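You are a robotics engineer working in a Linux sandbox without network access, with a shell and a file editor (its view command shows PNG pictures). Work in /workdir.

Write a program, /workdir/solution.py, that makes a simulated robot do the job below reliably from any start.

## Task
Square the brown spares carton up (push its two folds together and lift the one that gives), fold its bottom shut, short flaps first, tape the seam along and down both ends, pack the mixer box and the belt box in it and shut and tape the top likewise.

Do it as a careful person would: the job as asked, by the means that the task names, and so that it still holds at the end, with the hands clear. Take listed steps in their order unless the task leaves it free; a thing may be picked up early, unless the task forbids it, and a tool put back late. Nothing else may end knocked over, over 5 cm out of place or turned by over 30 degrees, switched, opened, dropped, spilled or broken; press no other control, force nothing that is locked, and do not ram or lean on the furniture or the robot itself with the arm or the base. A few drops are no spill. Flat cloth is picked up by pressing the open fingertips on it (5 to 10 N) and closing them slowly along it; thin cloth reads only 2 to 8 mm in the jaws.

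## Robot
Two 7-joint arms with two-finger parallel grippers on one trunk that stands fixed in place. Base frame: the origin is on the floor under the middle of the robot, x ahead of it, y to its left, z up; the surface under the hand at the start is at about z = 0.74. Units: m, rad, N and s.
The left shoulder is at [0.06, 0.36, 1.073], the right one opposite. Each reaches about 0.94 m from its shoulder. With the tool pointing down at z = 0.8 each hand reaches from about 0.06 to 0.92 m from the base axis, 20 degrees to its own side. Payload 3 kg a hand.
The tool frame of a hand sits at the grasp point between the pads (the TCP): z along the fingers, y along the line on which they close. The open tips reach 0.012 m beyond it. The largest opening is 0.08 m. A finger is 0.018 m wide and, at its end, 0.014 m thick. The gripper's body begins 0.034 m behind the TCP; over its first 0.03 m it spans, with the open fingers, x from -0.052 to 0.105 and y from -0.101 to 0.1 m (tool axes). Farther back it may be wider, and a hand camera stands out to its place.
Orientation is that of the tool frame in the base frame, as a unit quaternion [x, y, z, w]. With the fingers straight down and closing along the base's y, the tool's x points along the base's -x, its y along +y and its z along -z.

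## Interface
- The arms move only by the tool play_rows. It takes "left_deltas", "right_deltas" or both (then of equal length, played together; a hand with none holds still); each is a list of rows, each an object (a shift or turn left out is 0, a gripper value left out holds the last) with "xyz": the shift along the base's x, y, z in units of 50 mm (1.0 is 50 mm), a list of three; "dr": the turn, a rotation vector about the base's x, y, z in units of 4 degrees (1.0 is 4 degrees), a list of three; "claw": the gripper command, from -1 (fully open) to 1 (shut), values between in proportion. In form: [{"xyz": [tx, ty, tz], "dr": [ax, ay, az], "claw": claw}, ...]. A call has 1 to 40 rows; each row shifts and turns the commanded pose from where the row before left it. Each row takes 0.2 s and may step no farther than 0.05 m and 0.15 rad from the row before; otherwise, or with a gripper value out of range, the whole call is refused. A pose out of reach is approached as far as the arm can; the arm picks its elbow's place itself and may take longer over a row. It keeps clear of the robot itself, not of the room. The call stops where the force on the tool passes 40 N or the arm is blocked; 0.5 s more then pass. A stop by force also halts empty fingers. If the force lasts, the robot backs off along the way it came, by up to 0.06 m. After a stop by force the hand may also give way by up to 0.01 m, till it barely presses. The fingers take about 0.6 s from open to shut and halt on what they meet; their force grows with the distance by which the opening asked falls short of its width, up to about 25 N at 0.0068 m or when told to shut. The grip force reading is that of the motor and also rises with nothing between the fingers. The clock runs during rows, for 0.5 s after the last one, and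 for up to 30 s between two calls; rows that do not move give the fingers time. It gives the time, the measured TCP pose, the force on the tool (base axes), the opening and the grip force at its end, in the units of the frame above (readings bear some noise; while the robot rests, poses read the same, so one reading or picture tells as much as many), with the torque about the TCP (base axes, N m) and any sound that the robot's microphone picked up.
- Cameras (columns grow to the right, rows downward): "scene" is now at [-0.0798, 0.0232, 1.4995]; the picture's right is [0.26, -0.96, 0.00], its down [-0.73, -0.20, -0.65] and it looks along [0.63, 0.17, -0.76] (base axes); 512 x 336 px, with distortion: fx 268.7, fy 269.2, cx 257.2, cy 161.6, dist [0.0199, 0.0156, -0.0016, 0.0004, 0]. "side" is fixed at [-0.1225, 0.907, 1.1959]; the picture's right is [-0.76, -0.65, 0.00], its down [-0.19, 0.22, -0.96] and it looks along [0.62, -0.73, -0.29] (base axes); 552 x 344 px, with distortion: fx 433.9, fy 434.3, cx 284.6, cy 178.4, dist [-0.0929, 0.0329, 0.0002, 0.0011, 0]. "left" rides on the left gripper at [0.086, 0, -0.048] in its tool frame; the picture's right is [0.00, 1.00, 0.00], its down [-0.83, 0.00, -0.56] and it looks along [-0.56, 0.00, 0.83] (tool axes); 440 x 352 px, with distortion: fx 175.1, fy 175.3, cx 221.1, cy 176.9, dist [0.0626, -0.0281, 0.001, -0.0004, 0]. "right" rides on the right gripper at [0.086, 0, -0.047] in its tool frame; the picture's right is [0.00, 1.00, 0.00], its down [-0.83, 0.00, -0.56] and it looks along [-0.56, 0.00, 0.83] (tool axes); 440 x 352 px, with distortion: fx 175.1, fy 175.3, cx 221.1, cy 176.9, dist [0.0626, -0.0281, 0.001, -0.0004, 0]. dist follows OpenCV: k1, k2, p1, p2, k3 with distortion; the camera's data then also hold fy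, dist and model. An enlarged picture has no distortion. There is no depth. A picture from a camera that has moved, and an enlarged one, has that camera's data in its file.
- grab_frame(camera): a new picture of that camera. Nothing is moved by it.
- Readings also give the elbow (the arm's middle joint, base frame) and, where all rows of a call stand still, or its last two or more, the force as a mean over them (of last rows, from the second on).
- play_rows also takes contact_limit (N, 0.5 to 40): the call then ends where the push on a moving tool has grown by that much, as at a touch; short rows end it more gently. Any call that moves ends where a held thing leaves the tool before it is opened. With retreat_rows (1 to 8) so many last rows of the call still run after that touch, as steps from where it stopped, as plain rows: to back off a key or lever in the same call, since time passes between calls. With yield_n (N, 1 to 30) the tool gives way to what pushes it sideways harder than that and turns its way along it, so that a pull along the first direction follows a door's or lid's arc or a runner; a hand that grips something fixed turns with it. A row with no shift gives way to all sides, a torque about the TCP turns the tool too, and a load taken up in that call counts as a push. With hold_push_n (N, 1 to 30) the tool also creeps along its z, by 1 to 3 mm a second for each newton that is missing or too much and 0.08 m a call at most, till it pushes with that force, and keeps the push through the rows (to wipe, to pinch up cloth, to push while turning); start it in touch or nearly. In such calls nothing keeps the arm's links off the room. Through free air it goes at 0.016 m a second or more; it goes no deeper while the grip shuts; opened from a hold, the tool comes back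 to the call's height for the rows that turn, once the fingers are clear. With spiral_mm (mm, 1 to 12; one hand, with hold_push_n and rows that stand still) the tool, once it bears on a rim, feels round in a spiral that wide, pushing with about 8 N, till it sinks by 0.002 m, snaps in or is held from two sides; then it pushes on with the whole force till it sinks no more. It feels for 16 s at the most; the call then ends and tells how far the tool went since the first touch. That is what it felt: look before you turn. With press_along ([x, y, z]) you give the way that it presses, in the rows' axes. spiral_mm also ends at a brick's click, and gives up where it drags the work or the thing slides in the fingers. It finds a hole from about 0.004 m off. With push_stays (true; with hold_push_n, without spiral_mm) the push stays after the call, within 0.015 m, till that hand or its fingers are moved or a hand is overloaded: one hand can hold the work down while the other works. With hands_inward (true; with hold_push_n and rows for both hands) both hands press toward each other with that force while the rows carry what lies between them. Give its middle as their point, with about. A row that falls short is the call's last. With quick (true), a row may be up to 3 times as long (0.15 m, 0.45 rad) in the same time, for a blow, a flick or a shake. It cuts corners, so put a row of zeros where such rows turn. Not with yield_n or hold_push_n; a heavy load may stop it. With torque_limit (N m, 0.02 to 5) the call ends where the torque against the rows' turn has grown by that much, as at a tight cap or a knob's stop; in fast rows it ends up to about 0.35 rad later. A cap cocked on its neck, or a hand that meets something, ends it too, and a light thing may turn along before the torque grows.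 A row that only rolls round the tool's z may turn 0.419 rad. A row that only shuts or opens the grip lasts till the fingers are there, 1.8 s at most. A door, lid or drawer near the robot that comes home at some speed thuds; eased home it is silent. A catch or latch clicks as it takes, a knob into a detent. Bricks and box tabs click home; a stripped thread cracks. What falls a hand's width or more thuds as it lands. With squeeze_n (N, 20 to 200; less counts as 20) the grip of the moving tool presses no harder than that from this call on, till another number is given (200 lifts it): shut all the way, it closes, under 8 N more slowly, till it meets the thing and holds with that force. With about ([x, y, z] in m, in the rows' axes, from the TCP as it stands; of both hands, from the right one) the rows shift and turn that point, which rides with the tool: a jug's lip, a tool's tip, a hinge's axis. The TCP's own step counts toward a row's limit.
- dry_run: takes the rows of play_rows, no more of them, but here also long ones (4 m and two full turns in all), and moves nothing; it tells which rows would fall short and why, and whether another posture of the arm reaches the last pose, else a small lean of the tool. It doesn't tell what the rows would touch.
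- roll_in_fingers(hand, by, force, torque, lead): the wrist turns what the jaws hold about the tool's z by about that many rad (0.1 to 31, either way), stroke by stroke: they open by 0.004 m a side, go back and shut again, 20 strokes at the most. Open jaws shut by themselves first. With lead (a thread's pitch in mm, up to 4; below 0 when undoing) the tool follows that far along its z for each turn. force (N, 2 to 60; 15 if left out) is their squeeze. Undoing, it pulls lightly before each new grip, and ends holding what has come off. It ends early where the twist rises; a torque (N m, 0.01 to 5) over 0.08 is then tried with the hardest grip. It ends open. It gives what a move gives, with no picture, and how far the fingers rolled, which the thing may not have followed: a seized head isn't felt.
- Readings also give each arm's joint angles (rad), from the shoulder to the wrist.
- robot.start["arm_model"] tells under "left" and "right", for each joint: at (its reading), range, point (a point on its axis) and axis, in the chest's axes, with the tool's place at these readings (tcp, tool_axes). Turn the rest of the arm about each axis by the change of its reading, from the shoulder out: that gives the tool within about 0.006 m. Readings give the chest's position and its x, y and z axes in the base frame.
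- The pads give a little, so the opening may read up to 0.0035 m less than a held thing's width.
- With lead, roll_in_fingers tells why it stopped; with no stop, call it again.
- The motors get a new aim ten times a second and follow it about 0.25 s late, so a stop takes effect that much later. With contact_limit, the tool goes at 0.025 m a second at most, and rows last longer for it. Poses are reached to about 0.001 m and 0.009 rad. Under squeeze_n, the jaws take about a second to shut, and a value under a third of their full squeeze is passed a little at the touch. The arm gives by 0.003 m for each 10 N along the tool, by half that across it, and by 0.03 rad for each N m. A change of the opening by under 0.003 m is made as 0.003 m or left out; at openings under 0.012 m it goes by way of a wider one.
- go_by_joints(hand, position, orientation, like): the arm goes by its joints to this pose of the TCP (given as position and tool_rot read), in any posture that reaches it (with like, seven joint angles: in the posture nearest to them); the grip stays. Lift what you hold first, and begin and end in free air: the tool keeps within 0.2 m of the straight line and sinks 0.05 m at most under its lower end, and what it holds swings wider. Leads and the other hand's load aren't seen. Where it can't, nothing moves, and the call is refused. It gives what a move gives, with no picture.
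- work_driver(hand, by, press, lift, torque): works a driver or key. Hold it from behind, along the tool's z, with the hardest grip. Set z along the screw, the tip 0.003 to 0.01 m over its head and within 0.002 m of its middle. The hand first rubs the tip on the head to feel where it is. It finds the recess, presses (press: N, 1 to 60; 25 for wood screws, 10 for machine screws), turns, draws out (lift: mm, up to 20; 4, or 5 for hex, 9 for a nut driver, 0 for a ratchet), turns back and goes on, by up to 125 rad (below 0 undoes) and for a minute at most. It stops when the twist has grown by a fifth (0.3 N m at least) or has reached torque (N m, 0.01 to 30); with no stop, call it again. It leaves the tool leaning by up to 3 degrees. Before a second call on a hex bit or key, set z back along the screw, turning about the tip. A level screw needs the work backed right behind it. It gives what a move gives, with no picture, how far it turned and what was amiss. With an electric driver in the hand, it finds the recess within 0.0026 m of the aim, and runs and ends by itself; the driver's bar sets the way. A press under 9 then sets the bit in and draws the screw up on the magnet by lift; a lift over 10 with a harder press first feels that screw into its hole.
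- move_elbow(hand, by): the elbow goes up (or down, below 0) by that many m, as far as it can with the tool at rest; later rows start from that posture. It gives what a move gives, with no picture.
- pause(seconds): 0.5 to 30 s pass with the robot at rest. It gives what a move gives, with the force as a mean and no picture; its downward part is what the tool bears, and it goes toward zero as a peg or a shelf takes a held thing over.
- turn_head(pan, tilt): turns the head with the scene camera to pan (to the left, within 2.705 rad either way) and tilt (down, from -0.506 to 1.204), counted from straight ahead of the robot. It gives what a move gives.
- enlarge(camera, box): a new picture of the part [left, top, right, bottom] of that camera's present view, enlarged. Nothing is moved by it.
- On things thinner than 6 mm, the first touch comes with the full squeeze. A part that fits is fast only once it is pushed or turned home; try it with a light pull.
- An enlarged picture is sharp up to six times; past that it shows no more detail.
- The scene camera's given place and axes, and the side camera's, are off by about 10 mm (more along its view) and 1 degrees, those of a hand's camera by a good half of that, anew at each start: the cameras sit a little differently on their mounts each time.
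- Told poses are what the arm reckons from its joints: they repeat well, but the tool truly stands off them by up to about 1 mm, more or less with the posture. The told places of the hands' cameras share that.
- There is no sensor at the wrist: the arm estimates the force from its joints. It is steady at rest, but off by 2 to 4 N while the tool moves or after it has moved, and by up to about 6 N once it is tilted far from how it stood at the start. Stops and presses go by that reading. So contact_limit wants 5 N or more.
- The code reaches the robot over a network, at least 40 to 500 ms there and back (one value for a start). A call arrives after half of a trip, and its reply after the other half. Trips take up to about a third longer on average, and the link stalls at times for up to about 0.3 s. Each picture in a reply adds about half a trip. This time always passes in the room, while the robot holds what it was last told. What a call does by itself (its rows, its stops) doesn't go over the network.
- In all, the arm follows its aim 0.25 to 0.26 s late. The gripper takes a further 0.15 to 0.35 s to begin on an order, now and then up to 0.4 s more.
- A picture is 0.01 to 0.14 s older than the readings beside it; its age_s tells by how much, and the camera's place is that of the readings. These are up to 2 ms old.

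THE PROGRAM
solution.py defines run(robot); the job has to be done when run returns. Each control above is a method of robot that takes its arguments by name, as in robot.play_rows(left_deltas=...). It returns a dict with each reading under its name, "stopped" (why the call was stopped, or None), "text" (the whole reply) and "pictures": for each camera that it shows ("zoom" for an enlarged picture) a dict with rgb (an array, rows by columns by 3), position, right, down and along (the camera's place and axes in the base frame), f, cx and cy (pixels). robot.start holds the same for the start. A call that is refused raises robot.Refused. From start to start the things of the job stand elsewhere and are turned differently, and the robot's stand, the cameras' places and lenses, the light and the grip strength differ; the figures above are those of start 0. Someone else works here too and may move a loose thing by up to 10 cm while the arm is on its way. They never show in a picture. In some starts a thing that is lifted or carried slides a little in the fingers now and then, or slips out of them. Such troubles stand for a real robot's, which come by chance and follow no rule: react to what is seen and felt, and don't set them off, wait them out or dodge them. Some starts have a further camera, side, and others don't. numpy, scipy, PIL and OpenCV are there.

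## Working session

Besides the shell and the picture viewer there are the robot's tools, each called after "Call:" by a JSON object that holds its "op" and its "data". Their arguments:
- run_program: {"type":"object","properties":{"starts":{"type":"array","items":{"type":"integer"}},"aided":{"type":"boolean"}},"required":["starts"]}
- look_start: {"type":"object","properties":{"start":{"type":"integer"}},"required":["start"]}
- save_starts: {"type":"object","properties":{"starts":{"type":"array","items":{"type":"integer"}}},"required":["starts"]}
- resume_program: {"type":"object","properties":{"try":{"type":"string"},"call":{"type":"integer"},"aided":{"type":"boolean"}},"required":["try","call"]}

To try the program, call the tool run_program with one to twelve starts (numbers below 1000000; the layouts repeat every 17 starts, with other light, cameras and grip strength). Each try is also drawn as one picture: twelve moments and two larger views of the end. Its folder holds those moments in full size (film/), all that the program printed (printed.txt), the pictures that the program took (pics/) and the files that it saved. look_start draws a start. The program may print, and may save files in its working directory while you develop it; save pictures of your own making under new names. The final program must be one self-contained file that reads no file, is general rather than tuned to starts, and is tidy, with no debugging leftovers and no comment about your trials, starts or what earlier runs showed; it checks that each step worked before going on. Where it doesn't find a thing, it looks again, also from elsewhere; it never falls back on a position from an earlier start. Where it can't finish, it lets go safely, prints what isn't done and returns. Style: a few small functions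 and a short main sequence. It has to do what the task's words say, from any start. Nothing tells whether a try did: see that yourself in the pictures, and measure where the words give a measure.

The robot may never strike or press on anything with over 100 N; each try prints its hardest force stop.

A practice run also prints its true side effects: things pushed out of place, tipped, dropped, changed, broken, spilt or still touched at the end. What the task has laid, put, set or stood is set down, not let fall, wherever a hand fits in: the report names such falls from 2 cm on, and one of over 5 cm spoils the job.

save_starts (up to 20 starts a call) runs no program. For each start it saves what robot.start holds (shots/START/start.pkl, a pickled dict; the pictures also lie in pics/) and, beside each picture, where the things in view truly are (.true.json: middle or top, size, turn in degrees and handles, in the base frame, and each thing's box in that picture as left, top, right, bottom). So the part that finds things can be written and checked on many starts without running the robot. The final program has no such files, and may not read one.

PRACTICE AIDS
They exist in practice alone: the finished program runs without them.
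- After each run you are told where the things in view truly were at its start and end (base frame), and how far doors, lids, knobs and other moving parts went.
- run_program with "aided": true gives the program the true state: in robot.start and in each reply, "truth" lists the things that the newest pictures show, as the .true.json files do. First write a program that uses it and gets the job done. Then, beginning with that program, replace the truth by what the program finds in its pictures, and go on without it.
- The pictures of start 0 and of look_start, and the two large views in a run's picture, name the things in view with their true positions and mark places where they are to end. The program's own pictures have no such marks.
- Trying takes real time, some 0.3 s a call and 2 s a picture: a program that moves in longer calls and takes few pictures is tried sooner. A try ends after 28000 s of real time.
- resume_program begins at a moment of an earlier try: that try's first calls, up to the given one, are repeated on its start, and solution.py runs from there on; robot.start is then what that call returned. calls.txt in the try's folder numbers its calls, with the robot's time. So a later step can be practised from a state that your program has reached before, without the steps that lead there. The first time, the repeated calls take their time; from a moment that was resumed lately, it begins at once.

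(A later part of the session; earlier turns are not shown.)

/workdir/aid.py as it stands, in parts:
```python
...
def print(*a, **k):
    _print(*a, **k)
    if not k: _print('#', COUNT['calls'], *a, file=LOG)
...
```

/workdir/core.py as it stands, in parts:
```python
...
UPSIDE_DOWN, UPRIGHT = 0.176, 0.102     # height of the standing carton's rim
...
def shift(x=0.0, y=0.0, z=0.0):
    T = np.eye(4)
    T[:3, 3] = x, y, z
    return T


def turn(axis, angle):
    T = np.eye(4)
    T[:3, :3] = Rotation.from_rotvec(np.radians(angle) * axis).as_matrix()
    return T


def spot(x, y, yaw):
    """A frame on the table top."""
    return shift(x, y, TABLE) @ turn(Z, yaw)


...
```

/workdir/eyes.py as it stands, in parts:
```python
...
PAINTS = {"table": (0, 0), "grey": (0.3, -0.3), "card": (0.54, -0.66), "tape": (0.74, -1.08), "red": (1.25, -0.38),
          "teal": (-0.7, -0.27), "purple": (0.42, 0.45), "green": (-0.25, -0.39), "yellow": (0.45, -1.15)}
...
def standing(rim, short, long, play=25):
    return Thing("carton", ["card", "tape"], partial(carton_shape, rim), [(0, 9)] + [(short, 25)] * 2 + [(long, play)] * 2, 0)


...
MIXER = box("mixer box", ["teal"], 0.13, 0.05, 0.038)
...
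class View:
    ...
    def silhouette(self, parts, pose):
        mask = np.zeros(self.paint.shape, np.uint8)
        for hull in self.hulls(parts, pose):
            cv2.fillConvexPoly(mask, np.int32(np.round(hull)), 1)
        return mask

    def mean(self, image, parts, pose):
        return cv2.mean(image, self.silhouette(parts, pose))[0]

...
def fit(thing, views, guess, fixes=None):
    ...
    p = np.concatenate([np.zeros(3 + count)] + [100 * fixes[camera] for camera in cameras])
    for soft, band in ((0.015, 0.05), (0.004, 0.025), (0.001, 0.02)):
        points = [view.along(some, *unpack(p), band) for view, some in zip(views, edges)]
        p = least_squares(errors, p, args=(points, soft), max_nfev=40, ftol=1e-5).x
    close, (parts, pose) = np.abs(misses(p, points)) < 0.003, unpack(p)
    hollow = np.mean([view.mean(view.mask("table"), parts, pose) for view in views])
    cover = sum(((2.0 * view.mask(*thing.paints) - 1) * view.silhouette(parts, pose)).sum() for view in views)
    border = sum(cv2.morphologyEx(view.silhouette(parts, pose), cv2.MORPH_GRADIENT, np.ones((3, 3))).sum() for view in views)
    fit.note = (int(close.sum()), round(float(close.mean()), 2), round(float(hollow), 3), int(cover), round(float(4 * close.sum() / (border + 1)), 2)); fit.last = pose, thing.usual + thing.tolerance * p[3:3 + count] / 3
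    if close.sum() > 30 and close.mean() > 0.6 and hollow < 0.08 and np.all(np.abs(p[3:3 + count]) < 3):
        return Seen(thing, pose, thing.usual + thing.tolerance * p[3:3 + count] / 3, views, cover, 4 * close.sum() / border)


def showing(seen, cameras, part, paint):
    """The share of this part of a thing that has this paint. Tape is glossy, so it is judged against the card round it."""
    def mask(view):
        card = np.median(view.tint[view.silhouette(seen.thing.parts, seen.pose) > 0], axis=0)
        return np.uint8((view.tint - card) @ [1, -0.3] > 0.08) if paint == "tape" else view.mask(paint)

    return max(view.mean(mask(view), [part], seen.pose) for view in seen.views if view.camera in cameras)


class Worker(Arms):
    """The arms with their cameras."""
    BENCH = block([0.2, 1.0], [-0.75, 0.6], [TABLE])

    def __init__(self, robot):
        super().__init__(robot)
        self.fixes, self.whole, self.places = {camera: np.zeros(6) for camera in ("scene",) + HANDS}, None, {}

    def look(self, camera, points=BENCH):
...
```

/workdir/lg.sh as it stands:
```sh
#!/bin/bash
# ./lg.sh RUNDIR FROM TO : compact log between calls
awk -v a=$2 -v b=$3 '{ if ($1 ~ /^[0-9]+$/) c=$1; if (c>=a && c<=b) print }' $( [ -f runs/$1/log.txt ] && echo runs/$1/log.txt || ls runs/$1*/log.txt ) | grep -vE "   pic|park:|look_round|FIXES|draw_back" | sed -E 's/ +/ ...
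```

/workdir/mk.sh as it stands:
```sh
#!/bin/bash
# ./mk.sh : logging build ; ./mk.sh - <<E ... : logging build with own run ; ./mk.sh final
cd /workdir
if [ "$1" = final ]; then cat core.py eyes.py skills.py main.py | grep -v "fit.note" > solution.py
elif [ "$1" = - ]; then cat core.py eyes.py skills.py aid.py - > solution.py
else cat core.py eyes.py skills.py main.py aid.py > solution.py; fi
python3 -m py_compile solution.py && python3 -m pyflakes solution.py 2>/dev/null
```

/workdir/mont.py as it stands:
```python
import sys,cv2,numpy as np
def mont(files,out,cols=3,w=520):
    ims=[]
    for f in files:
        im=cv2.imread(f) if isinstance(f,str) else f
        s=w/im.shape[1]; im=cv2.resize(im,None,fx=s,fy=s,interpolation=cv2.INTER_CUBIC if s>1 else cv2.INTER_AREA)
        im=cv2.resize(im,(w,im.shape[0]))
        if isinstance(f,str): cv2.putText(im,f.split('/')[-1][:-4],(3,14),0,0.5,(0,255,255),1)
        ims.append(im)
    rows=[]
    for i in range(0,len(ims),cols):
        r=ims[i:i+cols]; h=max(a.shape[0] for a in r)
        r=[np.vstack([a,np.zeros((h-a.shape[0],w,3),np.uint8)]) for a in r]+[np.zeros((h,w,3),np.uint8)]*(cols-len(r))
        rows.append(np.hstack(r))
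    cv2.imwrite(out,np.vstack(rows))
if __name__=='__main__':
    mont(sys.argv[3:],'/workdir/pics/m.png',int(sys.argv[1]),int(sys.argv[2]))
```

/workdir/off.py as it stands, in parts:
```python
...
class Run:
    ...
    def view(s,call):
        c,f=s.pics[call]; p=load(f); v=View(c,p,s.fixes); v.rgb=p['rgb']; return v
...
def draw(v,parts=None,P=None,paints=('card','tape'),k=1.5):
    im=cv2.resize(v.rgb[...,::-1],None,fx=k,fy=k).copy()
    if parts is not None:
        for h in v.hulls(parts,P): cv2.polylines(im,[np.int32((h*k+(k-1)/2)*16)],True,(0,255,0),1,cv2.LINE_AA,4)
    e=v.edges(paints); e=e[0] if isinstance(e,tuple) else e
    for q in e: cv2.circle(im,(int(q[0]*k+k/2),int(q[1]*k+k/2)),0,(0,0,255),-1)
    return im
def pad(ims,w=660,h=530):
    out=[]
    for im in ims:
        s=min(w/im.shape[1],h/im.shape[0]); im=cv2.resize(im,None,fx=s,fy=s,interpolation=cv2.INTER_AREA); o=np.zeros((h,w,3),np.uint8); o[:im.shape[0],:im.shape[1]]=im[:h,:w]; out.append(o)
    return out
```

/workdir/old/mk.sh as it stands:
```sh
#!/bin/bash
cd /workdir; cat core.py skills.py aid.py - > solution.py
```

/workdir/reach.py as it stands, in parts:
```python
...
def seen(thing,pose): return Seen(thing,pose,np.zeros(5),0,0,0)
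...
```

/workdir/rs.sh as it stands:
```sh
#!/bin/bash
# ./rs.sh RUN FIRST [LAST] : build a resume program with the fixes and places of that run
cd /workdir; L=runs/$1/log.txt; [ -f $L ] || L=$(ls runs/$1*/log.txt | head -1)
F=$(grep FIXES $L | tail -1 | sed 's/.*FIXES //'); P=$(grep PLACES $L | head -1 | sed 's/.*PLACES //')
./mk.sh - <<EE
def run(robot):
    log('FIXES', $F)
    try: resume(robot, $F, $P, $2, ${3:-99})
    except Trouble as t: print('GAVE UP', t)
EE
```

```bash
cd /workdir; ./lg.sh 065 20 400 190 | sed -E 's/(Bb|fbf|lbf|rbf)=(89|90) //g; s/ lw=87//; s/ g[0-9.]+ R/ R/'
```

```text
 fit carton slr OK [.539 -.111] -69.2 [3] (376, .75, .011, 49689, .39) 
 fit carton slr NO [.564 -.097] 22.2 [2 90 90 90 90] (188, .6, .128, 38350, .2) err(-4.4 -11.3 -88.8)
===== stand it upright after call 28 PLACES {'carton': [.555, -.11, -10.0]}
29 swing_up:616 t491 L[.425 -.138 .964] F[0 2 1] g49.6 | [.604, -.169, .853] y111 t87 
 fit carton s OK [.538 -.112] -69.0 [2] (153, 1.0, .001, 11527, .34) 
31 swing_up:618 t493 L[.47 -.137 .964] F[-1 1 1] g49.6 | [.604, -.169, .853] y111 t87 
32 grip:154 t495 L[.47 -.137 .964] F[-1 1 2] g2.9 | [.604, -.169, .853] y111 t87 
33 swing_up:625 t500 L[.664 -.129 .917] F[0 2 0] g3.1 | ltf=-2 [.544, -.187, .798] y168 t89 
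34 set_down:161 t502 L[.665 -.129 .906] F[0 0 1] g3.1 | [.542, -.187, .792] y168 t89 STOP in row 1 (left hand): the force on the tool changed by as much as w
35 set_down:164 t503 L[.664 -.129 .906] F[-1 0 2] g50.3 | [.541, -.186, .792] y168 t90 
36 swing_up:627 t505 L[.664 -.129 .998] F[-1 0 -1] g50.3 | [.541, -.186, .792] y168 t90 
 fit carton slr OK [.552 -.11 ] -11.6 [-2 0 0 0 -1] (450, .91, .004, 45360, .47) err(-2.2 -.2 .4)
 fit carton slr OK [.531 -.105] -101.3 [-1] (270, .75, .061, 34906, .3) 
===== spread the long flaps after call 45 PLACES {'carton': [.555, -.11, -10.0]}
46 spread_long_flaps:716 t531 L[.563 -.059 .997] F[-1 2 0] R[.541 -.161 .996] F[0 -2 -1] g60.3 | [.541, -.186, .792] y168 t90 
 fit carton s OK [.555 -.111] -11.9 [-2 2 0 0 -1] (248, .95, .0, 27145, .55) err(1.2 -.5 .1)
48 spread_long_flaps:718 t538 L[.579 .018 .843] F[-1 -2 8] R[.525 -.237 .843] F[0 1 6] g60.3 | Bt=-105 ftf=-106 [.541, -.186, .792] y168 t90 
49 spread_long_flaps:719 pause t542 | Bt=-105 ftf=-106 [.541, -.186, .792] y168 t90 
50 spread_long_flaps:720 t545 L[.571 -.019 1.006] F[0 0 1] R[.532 -.2 1.005] F[0 0 -1] g60.3 | Bt=-60 ftf=-60 [.541, -.185, .792] y168 t90 
 fit carton slr OK [.555 -.109] -11.1 [-2 2 -4 -56 -64] (462, .78, .004, 59732, .4) err(.9 .7 .9)
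 fit carton slr NO [.549 -.113] -65.4 [-2 -4 -5 -5 0] (77, .26, .065, 48821, .07) err(-4.0 -4.1 -53.4)
===== pack the mixer box after call 59 PLACES {'carton': [.555, -.11, -10.0]}
 fit mixer box s OK [.559 .245] 63.2 [] (267, 1.0, .004, 2980, .7) err(1.5 .7 .2)
62 pick:513 t572 L[.558 .243 .839] F[-2 0 3] g79.9 | Bt=-60 ftf=-60 [.541, -.185, .792] y168 t90 
 fit mixer box l OK [.556 .243] 63.3 [] (148, 1.0, .001, -3344, .72) err(-1.6 2.6 .3)
64 pick:515 t576 L[.554 .241 .775] F[1 2 1] g79.9 | Bt=-60 ftf=-60 [.541, -.185, .792] y168 t90 
65 grip:154 t578 L[.555 .241 .775] F[0 2 5] g48.4 | Bt=-60 ftf=-60 [.541, -.185, .792] y168 t90 
66 pack:731 t583 L[.554 -.111 .98 ] F[0 0 1] g48.4 | Bt=-60 ftf=-60 [.541, -.185, .792] y168 t90 
 fit carton s OK [.555 -.112] -11.7 [-3 0 0 -58 -65] (247, .78, .004, 30452, .45) err(1.7 -2.6 .3)
68 set_down:161 t593 L[.554 -.111 .779] F[-2 1 4] g48.4 | Bt=-60 ftf=-60 [.541, -.185, .792] y168 t90 
69 set_down:164 t594 L[.554 -.111 .779] F[0 1 3] g75.5 | Bt=-60 ftf=-60 [.541, -.185, .792] y168 t90 
70 pack:734 t597 L[.554 -.111 .981] F[-1 1 0] g75.5 | Bt=-60 ftf=-60 [.541, -.185, .792] y168 t90 
 fit carton slr OK [.554 -.11 ] -11.4 [-2 2 -2 -56 -63] (486, .78, .003, 58427, .42) err(.6 -.2 .6)
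 fit carton slr OK [.554 -.11 ] -11.4 [-2 2 -2 -56 -63] (486, .78, .003, 58427, .42) err(.6 -.2 .6)
 mark ('left', 'right') teal .02
 fit mixer box l NO [.504 -.163] 30.0 [] (0, nan, .0, -2302, .0) err(-64.0 39.9 -49.0)
 fit mixer box l NO [.708 .711] 10.0 [] (0, nan, .0, -1352, .0) err(833.2 6.4 -69.0)
 fit mixer box r NO [.554 -.069] 140.0 [] (0, nan, .0, -1890, .0) err(37.9 8.3 61.0)
# 82 Trouble: the mixer box is not to be seen
83 let_go:193 t622 L[.5 .24 1.092] F[1 1 0] g75.5 | Bt=-60 ftf=-60 [.541, -.185, .792] y168 t90 
84 let_go:194 t624 L[.5 .24 1.092] F[1 1 0] g75.5 | Bt=-60 ftf=-60 [.541, -.185, .792] y168 t90 
85 let_go:195 t625 L[.5 .24 1.092] F[1 0 0] g75.5 | Bt=-60 ftf=-60 [.541, -.185, .792] y168 t90 
86 let_go:193 t626 R[.499 -.439 1.093] F[0 1 -1] g75.5 | Bt=-60 ftf=-60 [.541, -.185, .792] y168 t90 
87 let_go:194 t627 R[.499 -.439 1.093] F[0 1 -1] g75.5 | Bt=-60 ftf=-60 [.541, -.185, .792] y168 t90 
88 let_go:195 t628 R[.499 -.439 1.093] F[0 1 -1] g75.5 | Bt=-60 ftf=-60 [.541, -.185, .792] y168 t90 
 fit carton slr OK [.554 -.11 ] -11.4 [-2 2 -2 -56 -62] (476, .77, .002, 58387, .41) err(.2 -.7 .6)
 mark ('left', 'right') teal .01
 fit mixer box l NO [.545 -.143] 20.0 [] (0, nan, .0, -1807, .0) err(-36.2 2.9 -59.0)
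 fit mixer box l NO [.622 .728] 10.0 [] (0, nan, .003, -1825, .0) err(833.1 94.1 -69.0)
 fit mixer box r NO [.548 -.021] 130.0 [] (0, nan, .0, -2020, .0) err(83.8 23.4 51.0)
# 100 Trouble: the mixer box is not to be seen
101 let_go:193 t650 L[.5 .24 1.092] F[0 0 2] g75.5 | Bt=-60 ftf=-60 [.541, -.185, .792] y168 t90 
102 let_go:194 t651 L[.5 .24 1.092] F[0 0 2] g75.5 | Bt=-60 ftf=-60 [.541, -.185, .792] y168 t90 
103 let_go:195 t652 L[.5 .24 1.092] F[0 0 2] g75.5 | Bt=-60 ftf=-60 [.541, -.185, .792] y168 t90 
104 let_go:193 t653 R[.5 -.44 1.092] F[0 1 0] g75.5 | Bt=-60 ftf=-60 [.541, -.185, .792] y168 t90 
105 let_go:194 t654 R[.5 -.44 1.092] F[0 1 0] g75.5 | Bt=-60 ftf=-60 [.541, -.185, .792] y168 t90 
106 let_go:195 t656 R[.5 -.44 1.092] F[0 1 0] g75.5 | Bt=-60 ftf=-60 [.541, -.185, .792] y168 t90 
 fit carton slr OK [.554 -.11 ] -11.4 [-2 2 -3 -57 -63] (474, .77, .003, 58495, .41) err(.6 -.2 .6)
 mark ('left', 'right') teal .02
 fit mixer box l NO [.536 -.147] 20.0 [] (0, nan, .0, -1903, .0) err(-42.0 11.3 -59.0)
 fit mixer box l NO [.653 .714] 10.0 [] (0, nan, .0, -1607, .0) err(825.6 60.7 -69.0)
 fit mixer box r NO [.539 -.046] 150.0 [] (0, nan, .0, -2084, .0) err(57.6 27.5 71.0)
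 fit mixer box r NO [.493 -.828] 170.0 [] (0, nan, .0, -2650, .0) err(-718.9 -76.9 -89.0)
# 118 Trouble: the mixer box is not to be seen
119 let_go:193 t678 L[.5 .24 1.092] F[0 0 -1] g75.5 | Bt=-60 ftf=-60 [.541, -.185, .792] y168 t90 
120 let_go:194 t678 L[.5 .24 1.092] F[0 0 -1] g75.5 | Bt=-60 ftf=-60 [.541, -.185, .792] y168 t90 
121 let_go:195 t680 L[.5 .24 1.092] F[0 0 -1] g75.5 | Bt=-60 ftf=-60 [.541, -.185, .792] y168 t90 
122 let_go:193 t681 R[.5 -.44 1.092] F[-1 0 0] g75.5 | Bt=-60 ftf=-60 [.541, -.185, .792] y168 t90 
123 let_go:194 t682 R[.5 -.44 1.092] F[-1 0 0] g75.5 | Bt=-60 ftf=-60 [.541, -.185, .792] y168 t90 
124 let_go:195 t683 R[.5 -.44 1.092] F[-1 0 0] g75.5 | Bt=-60 ftf=-60 [.541, -.185, .792] y168 t90 
 fit carton slr OK [.554 -.11 ] -11.3 [-2 2 -2 -56 -63] (475, .77, .003, 58424, .41) err(.3 -.5 .7)
 mark ('left', 'right') teal .01
# 133 GAVE UP it keeps failing
```

```bash
cd /workdir; cat > t.py <<'E'
from off import *
R=Run('065',fixes={'scene': [0.00579, 0.00937, -0.01311, 0.00617, -0.0, 0.00444], 'left': [-0.00384, 0.00109, 0.00105, 0.01219, -0.0024, 0.00101], 'right': [0.00411, 0.00387, 0.0021, -0.00177, 0.01036, -0.00438]})
cs_=[c for c in R.pics if 60<c<84]
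print([(c,R.pics[c][0]) for c in cs_])
P=spot(.554,-.11,-11.4)@shift(z=.006)@turn(Z,90)
ims=pad([draw(R.view(c),MIXER.parts,P,('teal',)) for c in cs_[1:3]+cs_[4:8]],560,450)
cv2.imwrite('pics/m.png',np.vstack([np.hstack(ims[:3]),np.hstack(ims[3:])]))
E
python3 t.py
```

```text
[(61, 'scene'), (63, 'left'), (67, 'scene'), (73, 'scene'), (74, 'scene'), (76, 'left'), (77, 'right'), (80, 'scene'), (81, 'left'), (82, 'right')]
```

View /workdir/pics/m.png

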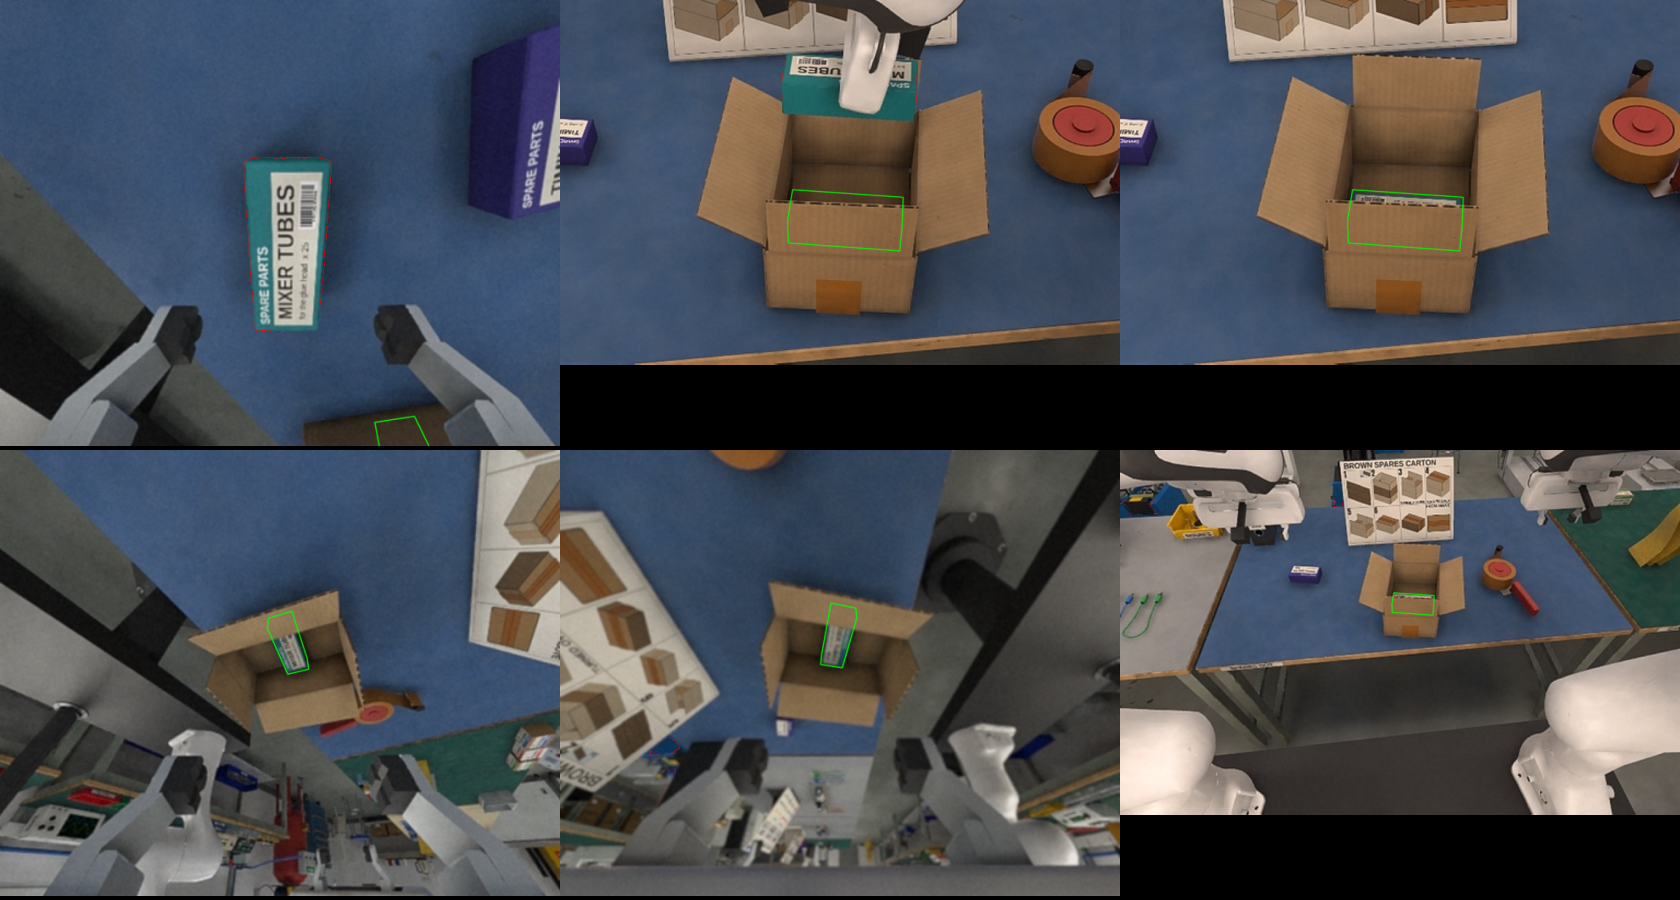

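```bash
cd /workdir; cat > t.py <<'E'
from off import *
R=Run('065',fixes={'scene': [0.00579, 0.00937, -0.01311, 0.00617, -0.0, 0.00444], 'left': [-0.00384, 0.00109, 0.00105, 0.01219, -0.0024, 0.00101], 'right': [0.00411, 0.00387, 0.0021, -0.00177, 0.01036, -0.00438]})
C=spot(.554,-.11,-11.4); P=C@shift(z=.006)@turn(Z,90); th=standing(UPRIGHT,0,-58)
for c in R.pics:
    if R.pics[c][0]=='scene' or not (50<c<58 or 75<c<78 or 90<c<98): continue
    v=R.view(c); card=np.median(v.tint[v.silhouette(th.parts,C)>0],axis=0); s=v.silhouette(MIXER.parts,P)>0
    o=[]
    for p in ('teal','purple'):
        d=np.subtract(PAINTS[p],PAINTS['card']); q=((v.tint-card)@d/(d@d))[s]; o.append(np.percentile(q,[50,70,80,90,97]).round(2))
    print(c,v.camera,card,s.sum(),*o)
E
python3 t.py
```

```text
56 left [ 0.492 -0.615] 1046 [-0.01  0.01  0.01  0.02  0.02] [-0.    0.01  0.01  0.02  0.03]
57 right [ 0.491 -0.61 ] 1049 [-0.01  0.01  0.01  0.01  0.02] [-0.01  0.    0.01  0.01  0.02]
76 left [ 0.479 -0.607] 1025 [0.16 0.23 0.34 0.45 0.53] [0.2  0.23 0.26 0.29 0.33]
77 right [ 0.489 -0.611] 1056 [0.17 0.23 0.3  0.43 0.69] [0.21 0.24 0.25 0.3  0.35]
94 left [ 0.48  -0.607] 1018 [0.16 0.24 0.35 0.43 0.53] [0.2  0.23 0.26 0.29 0.32]
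95 right [ 0.485 -0.606] 1056 [0.16 0.23 0.29 0.42 0.66] [0.21 0.23 0.25 0.3  0.35]
```

```bash
cd /workdir; python3 - <<'E'
e=open('eyes.py').read()
a=e.index('def showing('); b=e.index('class Worker')
e=e[:a]+'''def showing(seen, cameras, part, paint):
    """The share of this part of the carton that has this paint, judged against the card round it."""
    toward = {"tape": (12, -3.6), "teal": (-1.8, 0.6), "purple": (-0.25, 2.2)}[paint]

    def share(view):
        card = np.median(view.tint[view.silhouette(seen.thing.parts, seen.pose) > 0], axis=0)
        return view.mean(np.uint8((view.tint - card) @ toward > 1), [part], seen.pose)

    return max(share(view) for view in seen.views if view.camera in cameras)


'''+e[b:]
e=e.replace("if close.sum() > 30 and close.mean() > 0.6","if close.sum() > max(30, 0.6 * len(close))").replace("round(float(close.mean()), 2)","round(close.sum() / (len(close) + 1e-9), 2)")
open('eyes.py','w').write(e)
E
sed -i "s/round(close.sum() \/ (len(close) + 1e-9), 2)/round(float(close.sum() \/ (len(close) + 1e-9)), 2)/" eyes.py; ./rs.sh 050_start1 10 14; sed -n '233,236p' runs/065_start1/calls.txt
```

```text
233 597.2 s play_rows
234 601.2 s play_rows
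235 602.7 s go_by_joints
236 603.1 s enlarge
```

Call:
{"op": "resume_program", "data": {"try": "065_start1", "call": 235, "aided": true}}

```text
start 1: the program ran to its end; ended at 924 s after 130 calls; force stops 1, the hardest at 40 N; side effects: none; picture: runs/066_start1/film.png
truly, at the start (base frame, m): brown spares carton middle [0.585, -0.035, 0.742], turned -90.0 degrees; mixer box middle [0.559, 0.243, 0.759], turned 63.0 degrees; brown spares carton inside top [0.54, -0.035, 0.818], turned -90.0 degrees; belt box middle [0.736, 0.246, 0.757], turned 80.0 degrees; brown spares carton back wall middle [0.585, -0.185, 0.751], turned to 178.0 degrees (shut 90.0, open 0.0); brown spares carton back top flap middle [0.674, -0.185, 0.751], turned to 0.0 degrees (shut 90.0, open 0.0); brown spares carton right wall middle [0.585, -0.22, 0.744], turned to 2.0 degrees (shut 90.0, open 0.0); brown spares carton right top flap middle [0.67, -0.22, 0.744], turned to -0.0 degrees (shut 90.0, open 0.0); brown spares carton back bottom flap middle [0.496, -0.185, 0.751], turned to 0.0 degrees (shut 90.0, open 0.0); brown spares carton front top flap middle [0.674, -0.035, 0.742], turned to 0.0 degrees (shut 90.0, open 0.0); brown spares carton left wall middle [0.585, 0.0, 0.748], turned to 2.0 degrees (shut 90.0, open 0.0); brown spares carton right bottom flap middle [0.5, -0.22, 0.744], turned to -0.0 degrees (shut 90.0, open 0.0); brown spares carton left top flap middle [0.67, 0.0, 0.748], turned to 0.0 degrees (shut 90.0, open 0.0); brown spares carton front bottom flap middle [0.496, -0.035, 0.742], turned to 0.0 degrees (shut 90.0, open 0.0); brown spares carton left bottom flap middle [0.5, 0.0, 0.748], turned to 0.0 degrees (shut 90.0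, open 0.0); red tape gun middle [0.619, -0.436, 0.769], turned 10.0 degrees
truly, at the end (base frame, m): brown spares carton middle [0.582, -0.18, 0.792], turned -160.0 degrees; mixer box middle [0.553, -0.108, 0.762], turned 110.0 degrees; belt box middle [0.554, -0.109, 0.798], turned 110.0 degrees; red tape gun middle [0.617, -0.453, 0.769], turned 18.0 degrees; brown spares carton front top flap middle [0.569, -0.144, 0.843], turned to 90.2 degrees (shut 90.0, open 0.0); brown spares carton right top flap middle [0.483, -0.133, 0.839], turned to 90.0 degrees (shut 90.0, open 0.0); brown spares carton back top flap middle [0.536, -0.074, 0.843], turned to 90.3 degrees (shut 90.0, open 0.0); brown spares carton back wall middle [0.523, -0.038, 0.792], turned to 92.5 degrees (shut 90.0, open 0.0); brown spares carton right wall middle [0.447, -0.147, 0.792], turned to 87.5 degrees (shut 90.0, open 0.0); brown spares carton left top flap middle [0.622, -0.085, 0.839], turned to 90.5 degrees (shut 90.0, open 0.0)
truly, parts that move: brown spares carton back wall turns from 90 (shut) to 0 (open) degrees: 178 at the start, 92.5 to 178 on the way, 92.5 at the end; brown spares carton back top flap turns from 90 (shut) to 0 (open) degrees: 0 at the start, -105.4 to 90.3 on the way, 90.3 at the end; brown spares carton right wall turns from 90 (shut) to 0 (open) degrees: 2 at the start, 2 to 87.5 on the way, 87.5 at the end; brown spares carton right top flap turns from 90 (shut) to 0 (open) degrees: -0 at the start, -0 to 149.7 on the way, 90 at the end; brown spares carton back bottom flap turns from 90 (shut) to 0 (open) degrees: 0 at the start, 0 to 90.3 on the way, 90 at the end; brown spares carton front top flap turns from 90 (shut) to 0 (open) degrees: 0 at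 the start, -106.5 to 90.3 on the way, 90.2 at the end; brown spares carton left wall turns from 90 (shut) to 0 (open) degrees: 2 at the start, 2 to 87.5 on the way, 87.5 at the end; brown spares carton right bottom flap turns from 90 (shut) to 0 (open) degrees: -0 at the start, -0 to 90.1 on the way, 89.7 at the end
Trouble: stopped in row 25 (right hand): the force on the tool passed its limit at 40 N (the readings are from after the stop); the commanded pose is now the measured one
Trouble: stopped in row 26 (right hand): the held thing left the tool; the commanded pose is now the measured one
```

```bash
cd /workdir; ./lg.sh 066 0 400 190 | sed -E 's/(Bb|fbf|lbf|rbf)=(89|90) //g; s/ lw=87//; s/ g[0-9.]+ R/ R/'
```

```text
3 look:429 turn_head t606 | Bt=-60 ftf=-60 [.541, -.186, .792] y169 t90 
 fit carton slr OK [.554 -.11 ] -11.1 [-2 2 -2 -56 -62] (476, .77, .004, 58046, .41) err(.1 -.2 -.1)
===== pack the belt box after call 11 PLACES {'carton': [.555, -.11, -10.0]}
 fit belt box s OK [.737 .248] 79.6 [] (221, 1.0, .034, 4719, .73) err(2.6 -.6 -.4)
14 pick:515 t626 L[.737 .245 .841] F[-1 0 0] g79.7 | Bt=-60 ftf=-60 [.541, -.186, .792] y169 t90 
 fit belt box l OK [.733 .245] 79.8 [] (122, 1.0, .045, -1635, .7) err(-1.1 3.0 -.2)
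16 pick:517 t631 L[.733 .242 .772] F[0 0 3] g79.7 | Bt=-60 ftf=-60 [.541, -.186, .792] y169 t90 
17 grip:154 t633 L[.733 .242 .772] F[-1 -1 4] g53.6 | Bt=-60 ftf=-60 [.541, -.186, .792] y169 t90 
18 pack:733 t638 L[.553 -.114 .977] F[1 0 -2] g53.6 | Bt=-60 ftf=-60 [.541, -.186, .792] y169 t90 
 fit carton s OK [.555 -.112] -11.0 [-2 -2 0 -57 -65] (297, .83, .001, 30686, .54) err(1.8 -1.5 .0)
20 set_down:161 t646 L[.554 -.113 .814] F[0 1 1] g53.6 | Bt=-60 ftf=-60 [.541, -.186, .792] y169 t90 
21 set_down:164 t648 L[.554 -.113 .813] F[0 0 1] g74.6 | Bt=-60 ftf=-60 [.541, -.186, .792] y169 t90 
22 pack:736 t650 L[.554 -.114 .978] F[0 2 0] g74.6 | Bt=-60 ftf=-60 [.541, -.186, .792] y169 t90 
 fit carton slr OK [.554 -.11 ] -11.1 [-2 2 -3 -56 -62] (488, .79, .004, 53664, .43) err(.2 -.2 -.1)
 fit carton slr OK [.554 -.11 ] -11.1 [-2 2 -3 -56 -62] (488, .79, .004, 53664, .43) err(.2 -.2 -.1)
 mark ('left', 'right') purple .35
===== fold the top's short flaps after call 31 PLACES {'carton': [.555, -.11, -10.0]}
32 fold_short_flaps:693 t673 L[.374 -.076 .953] F[1 2 1] R[.734 -.146 .954] F[-2 -1 -1] g79.9 | Bt=-60 ftf=-60 [.541, -.186, .792] y169 t90 
 fit carton s OK [.554 -.112] -10.7 [-3 3 0 -58 -65] (182, 1.0, .002, -19331, .33) err(.9 -2.2 .3)
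34 fold_short_flaps:695 t679 L[.441 -.088 .847] F[2 2 6] R[.668 -.133 .847] F[-2 0 6] g79.9 | Bt=-60 ftf=-60 ltf=85 rtf=84 [.542, -.186, .792] y169 t90
35 fold_short_flaps:696 t682 L[.425 -.085 .806] F[1 0 6] R[.684 -.136 .805] F[-2 0 2] g79.9 | Bt=-60 ftf=-60 ltf=153 rtf=149 [.542, -.186, .792] y169 t
36 fold_short_flaps:697 pause t688 | Bt=-60 ftf=-60 ltf=153 rtf=149 [.542, -.186, .792] y169 t90 
37 fold_short_flaps:698 t691 L[.419 -.084 .96 ] F[0 1 2] R[.689 -.138 .96 ] F[-2 0 -1] g79.9 | Bt=-60 ftf=-60 ltf=91 rtf=89 [.542, -.186, .792] y169 t9
 fit carton slr OK [.553 -.109] -10.0 [-1 88 88 -55 -64] (492, .82, .004, 45742, .5) err(-1.0 1.1 1.0)
 fit carton slr OK [.554 -.109] -10.1 [-2 0 0 -55 -64] (423, .78, .071, 37850, .37) err(.1 .9 .9)
===== fold the top's long flaps after call 46 PLACES {'carton': [.555, -.11, -10.0]}
47 fold_long_flaps:706 t714 L[.582 .064 .958] F[-1 1 -1] R[.523 -.282 .957] F[1 0 0] g60.1 | Bt=-60 ftf=-60 ltf=91 rtf=89 [.542, -.186, .792] y169 t90 
 fit carton s OK [.554 -.113] -11.2 [-3 88 88 -58 -64] (340, .85, .004, 39472, .63) err(1.3 -2.7 -.2)
49 fold_long_flaps:708 t717 L[.583 .065 .867] F[-1 2 2] R[.522 -.282 .867] F[2 -2 -1] g60.1 | Bt=-60 ftf=-60 ltf=91 rtf=89 [.542, -.186, .792] y169 t90
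50 fold_long_flaps:709 t723 L[.558 -.08 .862] F[-2 2 5] R[.548 -.138 .86 ] F[-1 0 5] g60.1 | Bt=86 ftf=89 ltf=91 rtf=89 [.543, -.186, .792] y170 t90 ST
# 50 Trouble: stopped in row 25 (right hand): the force on the tool passed its limit at 40 N (the readings are from after the stop); the commanded pose is now the measured one
51 let_go:193 t725 L[.558 -.08 .864] F[-1 2 5] g74.6 | Bt=83 ftf=89 ltf=91 rtf=89 [.543, -.186, .792] y170 t90 
52 let_go:194 t727 L[.565 -.037 .927] F[0 1 1] g74.6 | Bt=39 ftf=89 ltf=91 rtf=89 [.543, -.186, .792] y170 t90 
53 let_go:195 t729 L[.565 -.038 1.058] F[-2 0 0] g74.6 | Bt=39 ftf=89 ltf=91 rtf=89 [.543, -.186, .792] y170 t90 
54 let_go:193 t731 R[.548 -.138 .862] F[0 0 4] g74.8 | Bt=39 ftf=87 ltf=91 rtf=89 [.543, -.186, .792] y170 t90 
55 let_go:194 t733 R[.541 -.18 .927] F[0 -1 -1] g75.0 | Bt=39 ftf=44 ltf=91 rtf=89 [.543, -.186, .792] y170 t90 
56 let_go:195 t734 R[.541 -.18 1.059] F[0 0 0] g75.0 | Bt=39 ftf=44 ltf=91 rtf=89 [.543, -.186, .792] y170 t90 
 fit carton slr NO [.512 -.138] 80.5 [0 88 88 -61 -56] (183, .57, .213, 13499, .18) err(-35.6 -34.8 -89.5)
 fit carton slr OK [.551 -.11 ] -9.4 [-3 88 88 41 45] (520, .89, .009, 37695, .6) err(-1.9 -.2 .6)
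===== turn the carton for taping after call 65 PLACES {'carton': [.555, -.11, -10.0]}
66 shunt:662 t757 L[.57 .004 .967] F[-1 1 0] R[.532 -.224 .966] F[1 -1 -1] g79.9 | Bt=39 ftf=44 ltf=91 rtf=89 [.543, -.186, .792] y170 t90 
 fit carton s OK [.554 -.111] -9.8 [-2 88 88 40 44] (329, .99, .003, 25917, .76) err(.9 -.7 .2)
68 shunt:664 t760 L[.571 .004 .829] F[0 0 1] R[.533 -.224 .826] F[0 -1 0] g79.9 | Bt=39 ftf=44 ltf=91 rtf=89 [.543, -.186, .792] y170 t90 
69 shunt:665 t762 L[.567 -.018 .827] F[-1 2 -1] R[.536 -.201 .826] F[0 -3 -1] g79.9 | Bt=39 ftf=44 ltf=91 rtf=89 [.543, -.186, .792] y170 t90 
70 shunt:666 t767 L[.519 -.023 .827] F[-2 3 0] R[.583 -.196 .827] F[0 -2 0] g79.9 | Bt=39 ftf=44 ltf=90 rtf=88 [.582, -.18, .792] y-160 t90 
71 shunt:667 t768 L[.513 -.006 .828] F[0 1 1] R[.589 -.214 .826] F[0 0 0] g79.9 | Bt=39 ftf=44 ltf=90 rtf=88 [.582, -.18, .792] y-160 t90 
72 shunt:668 t770 L[.512 -.001 .946] F[0 1 0] R[.591 -.218 .946] F[2 1 0] g79.9 | Bt=39 ftf=44 ltf=90 rtf=88 [.582, -.18, .792] y-160 t90 
 fit carton slr OK [.552 -.109] 20.0 [-2 88 88 41 43] (548, .94, .006, 39052, .56) err(-.6 .6 .0)
 fit carton slr OK [.552 -.109] 20.1 [-2 88 88 41 43] (544, .93, .007, 39042, .55) err(-.8 .4 .1)
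===== tape the top after call 82 PLACES {'carton': [.555, -.11, -10.0]}
 fit tape gun s OK [.534 -.473] 11.8 [] (199, .99, .0, 8805, .46) err(1.6 -1.1 .8)
85 pick:515 t796 R[.587 -.462 .84 ] F[0 1 0] g79.9 | Bt=39 ftf=44 ltf=90 rtf=88 [.582, -.18, .792] y-160 t90 
 fit tape gun r OK [.532 -.473] 11.3 [] (230, .96, .02, 11170, .59) err(-.5 -1.2 .3)
87 pick:517 t801 R[.586 -.462 .767] F[1 0 1] g79.9 | Bt=39 ftf=44 ltf=90 rtf=88 [.582, -.18, .792] y-160 t90 
88 grip:154 t803 R[.586 -.462 .767] F[2 -1 2] g21.8 | GUN h[55 1 -2] sag-.1 tw-.4 Bt=39 ftf=44 ltf=90 rtf=88 [.582, -.18, .792] y-160 t90 
 handle slope -1.2 grip 41
90 tape_seam:846 t808 R[.586 -.463 1.029] F[1 -1 -4] g21.8 | GUN h[54 1 -2] sag-.2 tw-.3 Bt=39 ftf=44 ltf=90 rtf=88 [.582, -.18, .792] y-160 t90 
91 tape_seam:847 t815 R[.632 -.08 1.125] F[2 0 -5] g21.8 | GUN h[54 -1 -1] sag-.1 tw.3 Bt=39 ftf=44 ltf=90 rtf=88 [.582, -.18, .792] y-160 t90 
 handle slope -.9 grip 41
 fit carton s OK [.554 -.109] 20.1 [-2 88 88 40 44] (315, .99, .002, 28740, .61) err(.5 -.7 .1)
94 run_tape:827 t818 R[.717 -.05 1.046] F[4 1 -3] g21.8 | GUN h[54 0 0] sag-.6 tw.1 Bt=39 ftf=44 ltf=90 rtf=88 [.582, -.18, .792] y-160 t90 
95 run_tape:828 t822 L[.493 -.13 .913] F[-1 0 2] g64.7 | GUN h[54 0 -1] sag.2 tw-.2 Bt=39 ftf=44 ltf=90 rtf=88 [.582, -.18, .792] y-160 t90 
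96 run_tape:829 t825 L[.494 -.131 .858] F[0 2 16] g63.8 | GUN h[54 0 -1] sag.2 tw-.2 Bt=90 ftf=90 ltf=90 rtf=90 [.582, -.18, .792] y-160 t90 
97 catch:790 t827 R[.724 -.047 .977] F[3 1 -3] g21.8 | GUN h[55 -1 -1] sag.2 tw-.1 Bt=90 ftf=90 ltf=90 rtf=90 [.582, -.18, .792] y-160 t90 
98 catch:792 t830 R[.701 -.055 .989] F[9 2 -5] g22.1 rip, rip | GUN h[54 -1 -1] sag.2 tw.9 Bt=90 ftf=90 ltf=90 rtf=90 [.582, -.18, .792] y-160 t90 
99 catch:794 t833 R[.698 -.056 1.023] F[8 2 -5] g22.4 rip | GUN h[54 -2 0] sag-.2 tw2.0 Bt=90 ftf=90 ltf=90 rtf=90 [.582, -.18, .792] y-160 t90 
100 run_tape:831 t836 R[.688 -.06 1.033] F[4 1 7] g21.8 rip, rip | GUN h[54 0 -1] sag-.2 tw-.5 Bt=90 ftf=90 ltf=90 rtf=90 [.581, -.18, .792] y-160 t90 
101 feel_top:801 t838 R[.685 -.061 1.033] F[5 1 9] g21.8 | GUN h[54 0 -1] sag.4 tw-.3 Bt=90 ftf=90 ltf=90 rtf=90 [.581, -.18, .792] y-160 t90 
102 feel_top:801 t839 R[.685 -.061 1.033] F[4 1 7] g21.8 | GUN h[54 0 -1] sag.2 tw-.2 Bt=90 ftf=90 ltf=90 rtf=90 [.581, -.18, .792] y-160 t90 
103 run_tape:833 t841 R[.667 -.068 1.033] F[4 2 6] g21.8 rip | GUN h[54 0 -1] sag-.5 tw.1 Bt=90 ftf=90 ltf=90 rtf=90 [.581, -.18, .792] y-160 t90 
104 run_tape:834 t846 L[.548 -.039 .869] F[-1 2 1] g64.5 | GUN h[54 0 -1] sag-.1 tw-.2 Bt=90 ftf=90 ltf=90 rtf=90 [.581, -.18, .792] y-160 t90 
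105 run_tape:835 t848 L[.549 -.038 .859] F[-1 4 17] g64.5 | GUN h[54 0 -1] sag.4 tw-.1 Bt=90 ftf=90 ltf=90 rtf=90 [.581, -.18, .792] y-160 t90 
106 run_tape:836 t856 R[.485 -.135 1.036] F[4 0 12] g21.8 rip, rip, rip, rip, rip | GUN h[54 0 -1] sag-.3 tw-.4 Bt=90 ftf=90 ltf=90 rtf=90 [.581, -.18, .792]
107 run_tape:837 t864 R[.377 -.174 1.019] F[2 1 -4] g21.8 | GUN h[54 0 -2] sag.3 tw-.7 Bt=90 ftf=90 ltf=90 rtf=90 [.581, -.181, .792] y-160 t90 
108 run_tape:837 t870 R[.321 -.194 .979] F[1 0 -4] g21.8 rip | GUN h[54 0 -1] sag.1 tw-.7 Bt=90 ftf=90 ltf=90 rtf=90 [.582, -.181, .792] y-160 t90 
109 run_tape:838 t874 R[.328 -.19 .943] F[-5 -2 -4] g22.4 rip, rip | GUN h[54 2 -1] sag.2 tw-2.2 Bt=90 ftf=90 ltf=90 rtf=90 [.582, -.181, .792] y-160 t90 
110 cut:813 t876 R[.34 -.186 .952] F[-4 -2 -4] g22.4 | GUN h[54 1 -2] sag-.1 tw-1.8 Bt=90 ftf=90 ltf=90 rtf=90 [.582, -.181, .792] y-160 t90 
111 cut:813 t878 R[.347 -.184 .958] F[-4 -3 -4] g22.5 snap | GUN h[54 2 -2] sag.7 tw-2.2 Bt=90 ftf=90 ltf=90 rtf=90 [.582, -.181, .792] y-160 t90 
112 cut:816 t881 R[.313 -.196 .959] F[4 2 -6] g22.1 | GUN h[54 1 -1] sag.1 tw-1.3 Bt=90 ftf=90 ltf=90 rtf=90 [.582, -.181, .792] y-160 t90 
113 leave:821 t885 R[.538 -.114 1.129] F[1 1 -4] g21.8 | GUN h[53 0 -1] sag-.2 tw-1.0 Bt=90 ftf=90 ltf=90 rtf=90 [.582, -.181, .792] y-160 t90 
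114 tape_seam:854 t889 L[.5 .24 1.091] F[-1 0 0] g64.5 | GUN h[54 0 -1] sag.4 tw-.5 Bt=90 ftf=90 ltf=90 rtf=90 [.582, -.18, .792] y-160 t90 
115 put_back:169 t895 R[.587 -.463 .799] F[1 -1 0] g.0 | Bt=90 ftf=90 ltf=90 rtf=90 [.582, -.18, .792] y-160 t90 STOP in row 26 (right hand): the held thing 
# 115 Trouble: stopped in row 26 (right hand): the held thing left the tool; the commanded pose is now the measured one
116 let_go:193 t896 L[.5 .24 1.091] F[-1 0 1] g74.6 | Bt=90 ftf=90 ltf=90 rtf=90 [.582, -.18, .792] y-160 t90 
117 let_go:194 t898 L[.5 .24 1.091] F[-2 0 1] g74.6 | Bt=90 ftf=90 ltf=90 rtf=90 [.582, -.18, .792] y-160 t90 
118 let_go:195 t899 L[.5 .24 1.091] F[-1 0 1] g74.6 | Bt=90 ftf=90 ltf=90 rtf=90 [.582, -.18, .792] y-160 t90 
119 let_go:193 t900 R[.587 -.463 .798] F[1 -1 0] g75.2 | Bt=90 ftf=90 ltf=90 rtf=90 [.582, -.18, .792] y-160 t90 
120 let_go:194 t902 R[.586 -.463 .879] F[0 0 -1] g75.2 | Bt=90 ftf=90 ltf=90 rtf=90 [.582, -.18, .792] y-160 t90 
121 let_go:195 t904 R[.586 -.464 1.06 ] F[0 0 -2] g75.2 | Bt=90 ftf=90 ltf=90 rtf=90 [.582, -.18, .792] y-160 t90 
 fit carton slr OK [.551 -.11 ] 20.0 [-3 90 90 84 90] (519, .94, .004, 41065, .59) err(-1.7 -.2 .0)
 fit carton slr OK [.551 -.11 ] 20.0 [-3 88 88 72 83] (508, .94, .008, 40772, .57) err(-1.7 -.3 .0)
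 mark ['scene', 'left', 'right'] tape 1.0
 mark ['scene'] tape 1.0
 mark ['left'] tape 1.0
```

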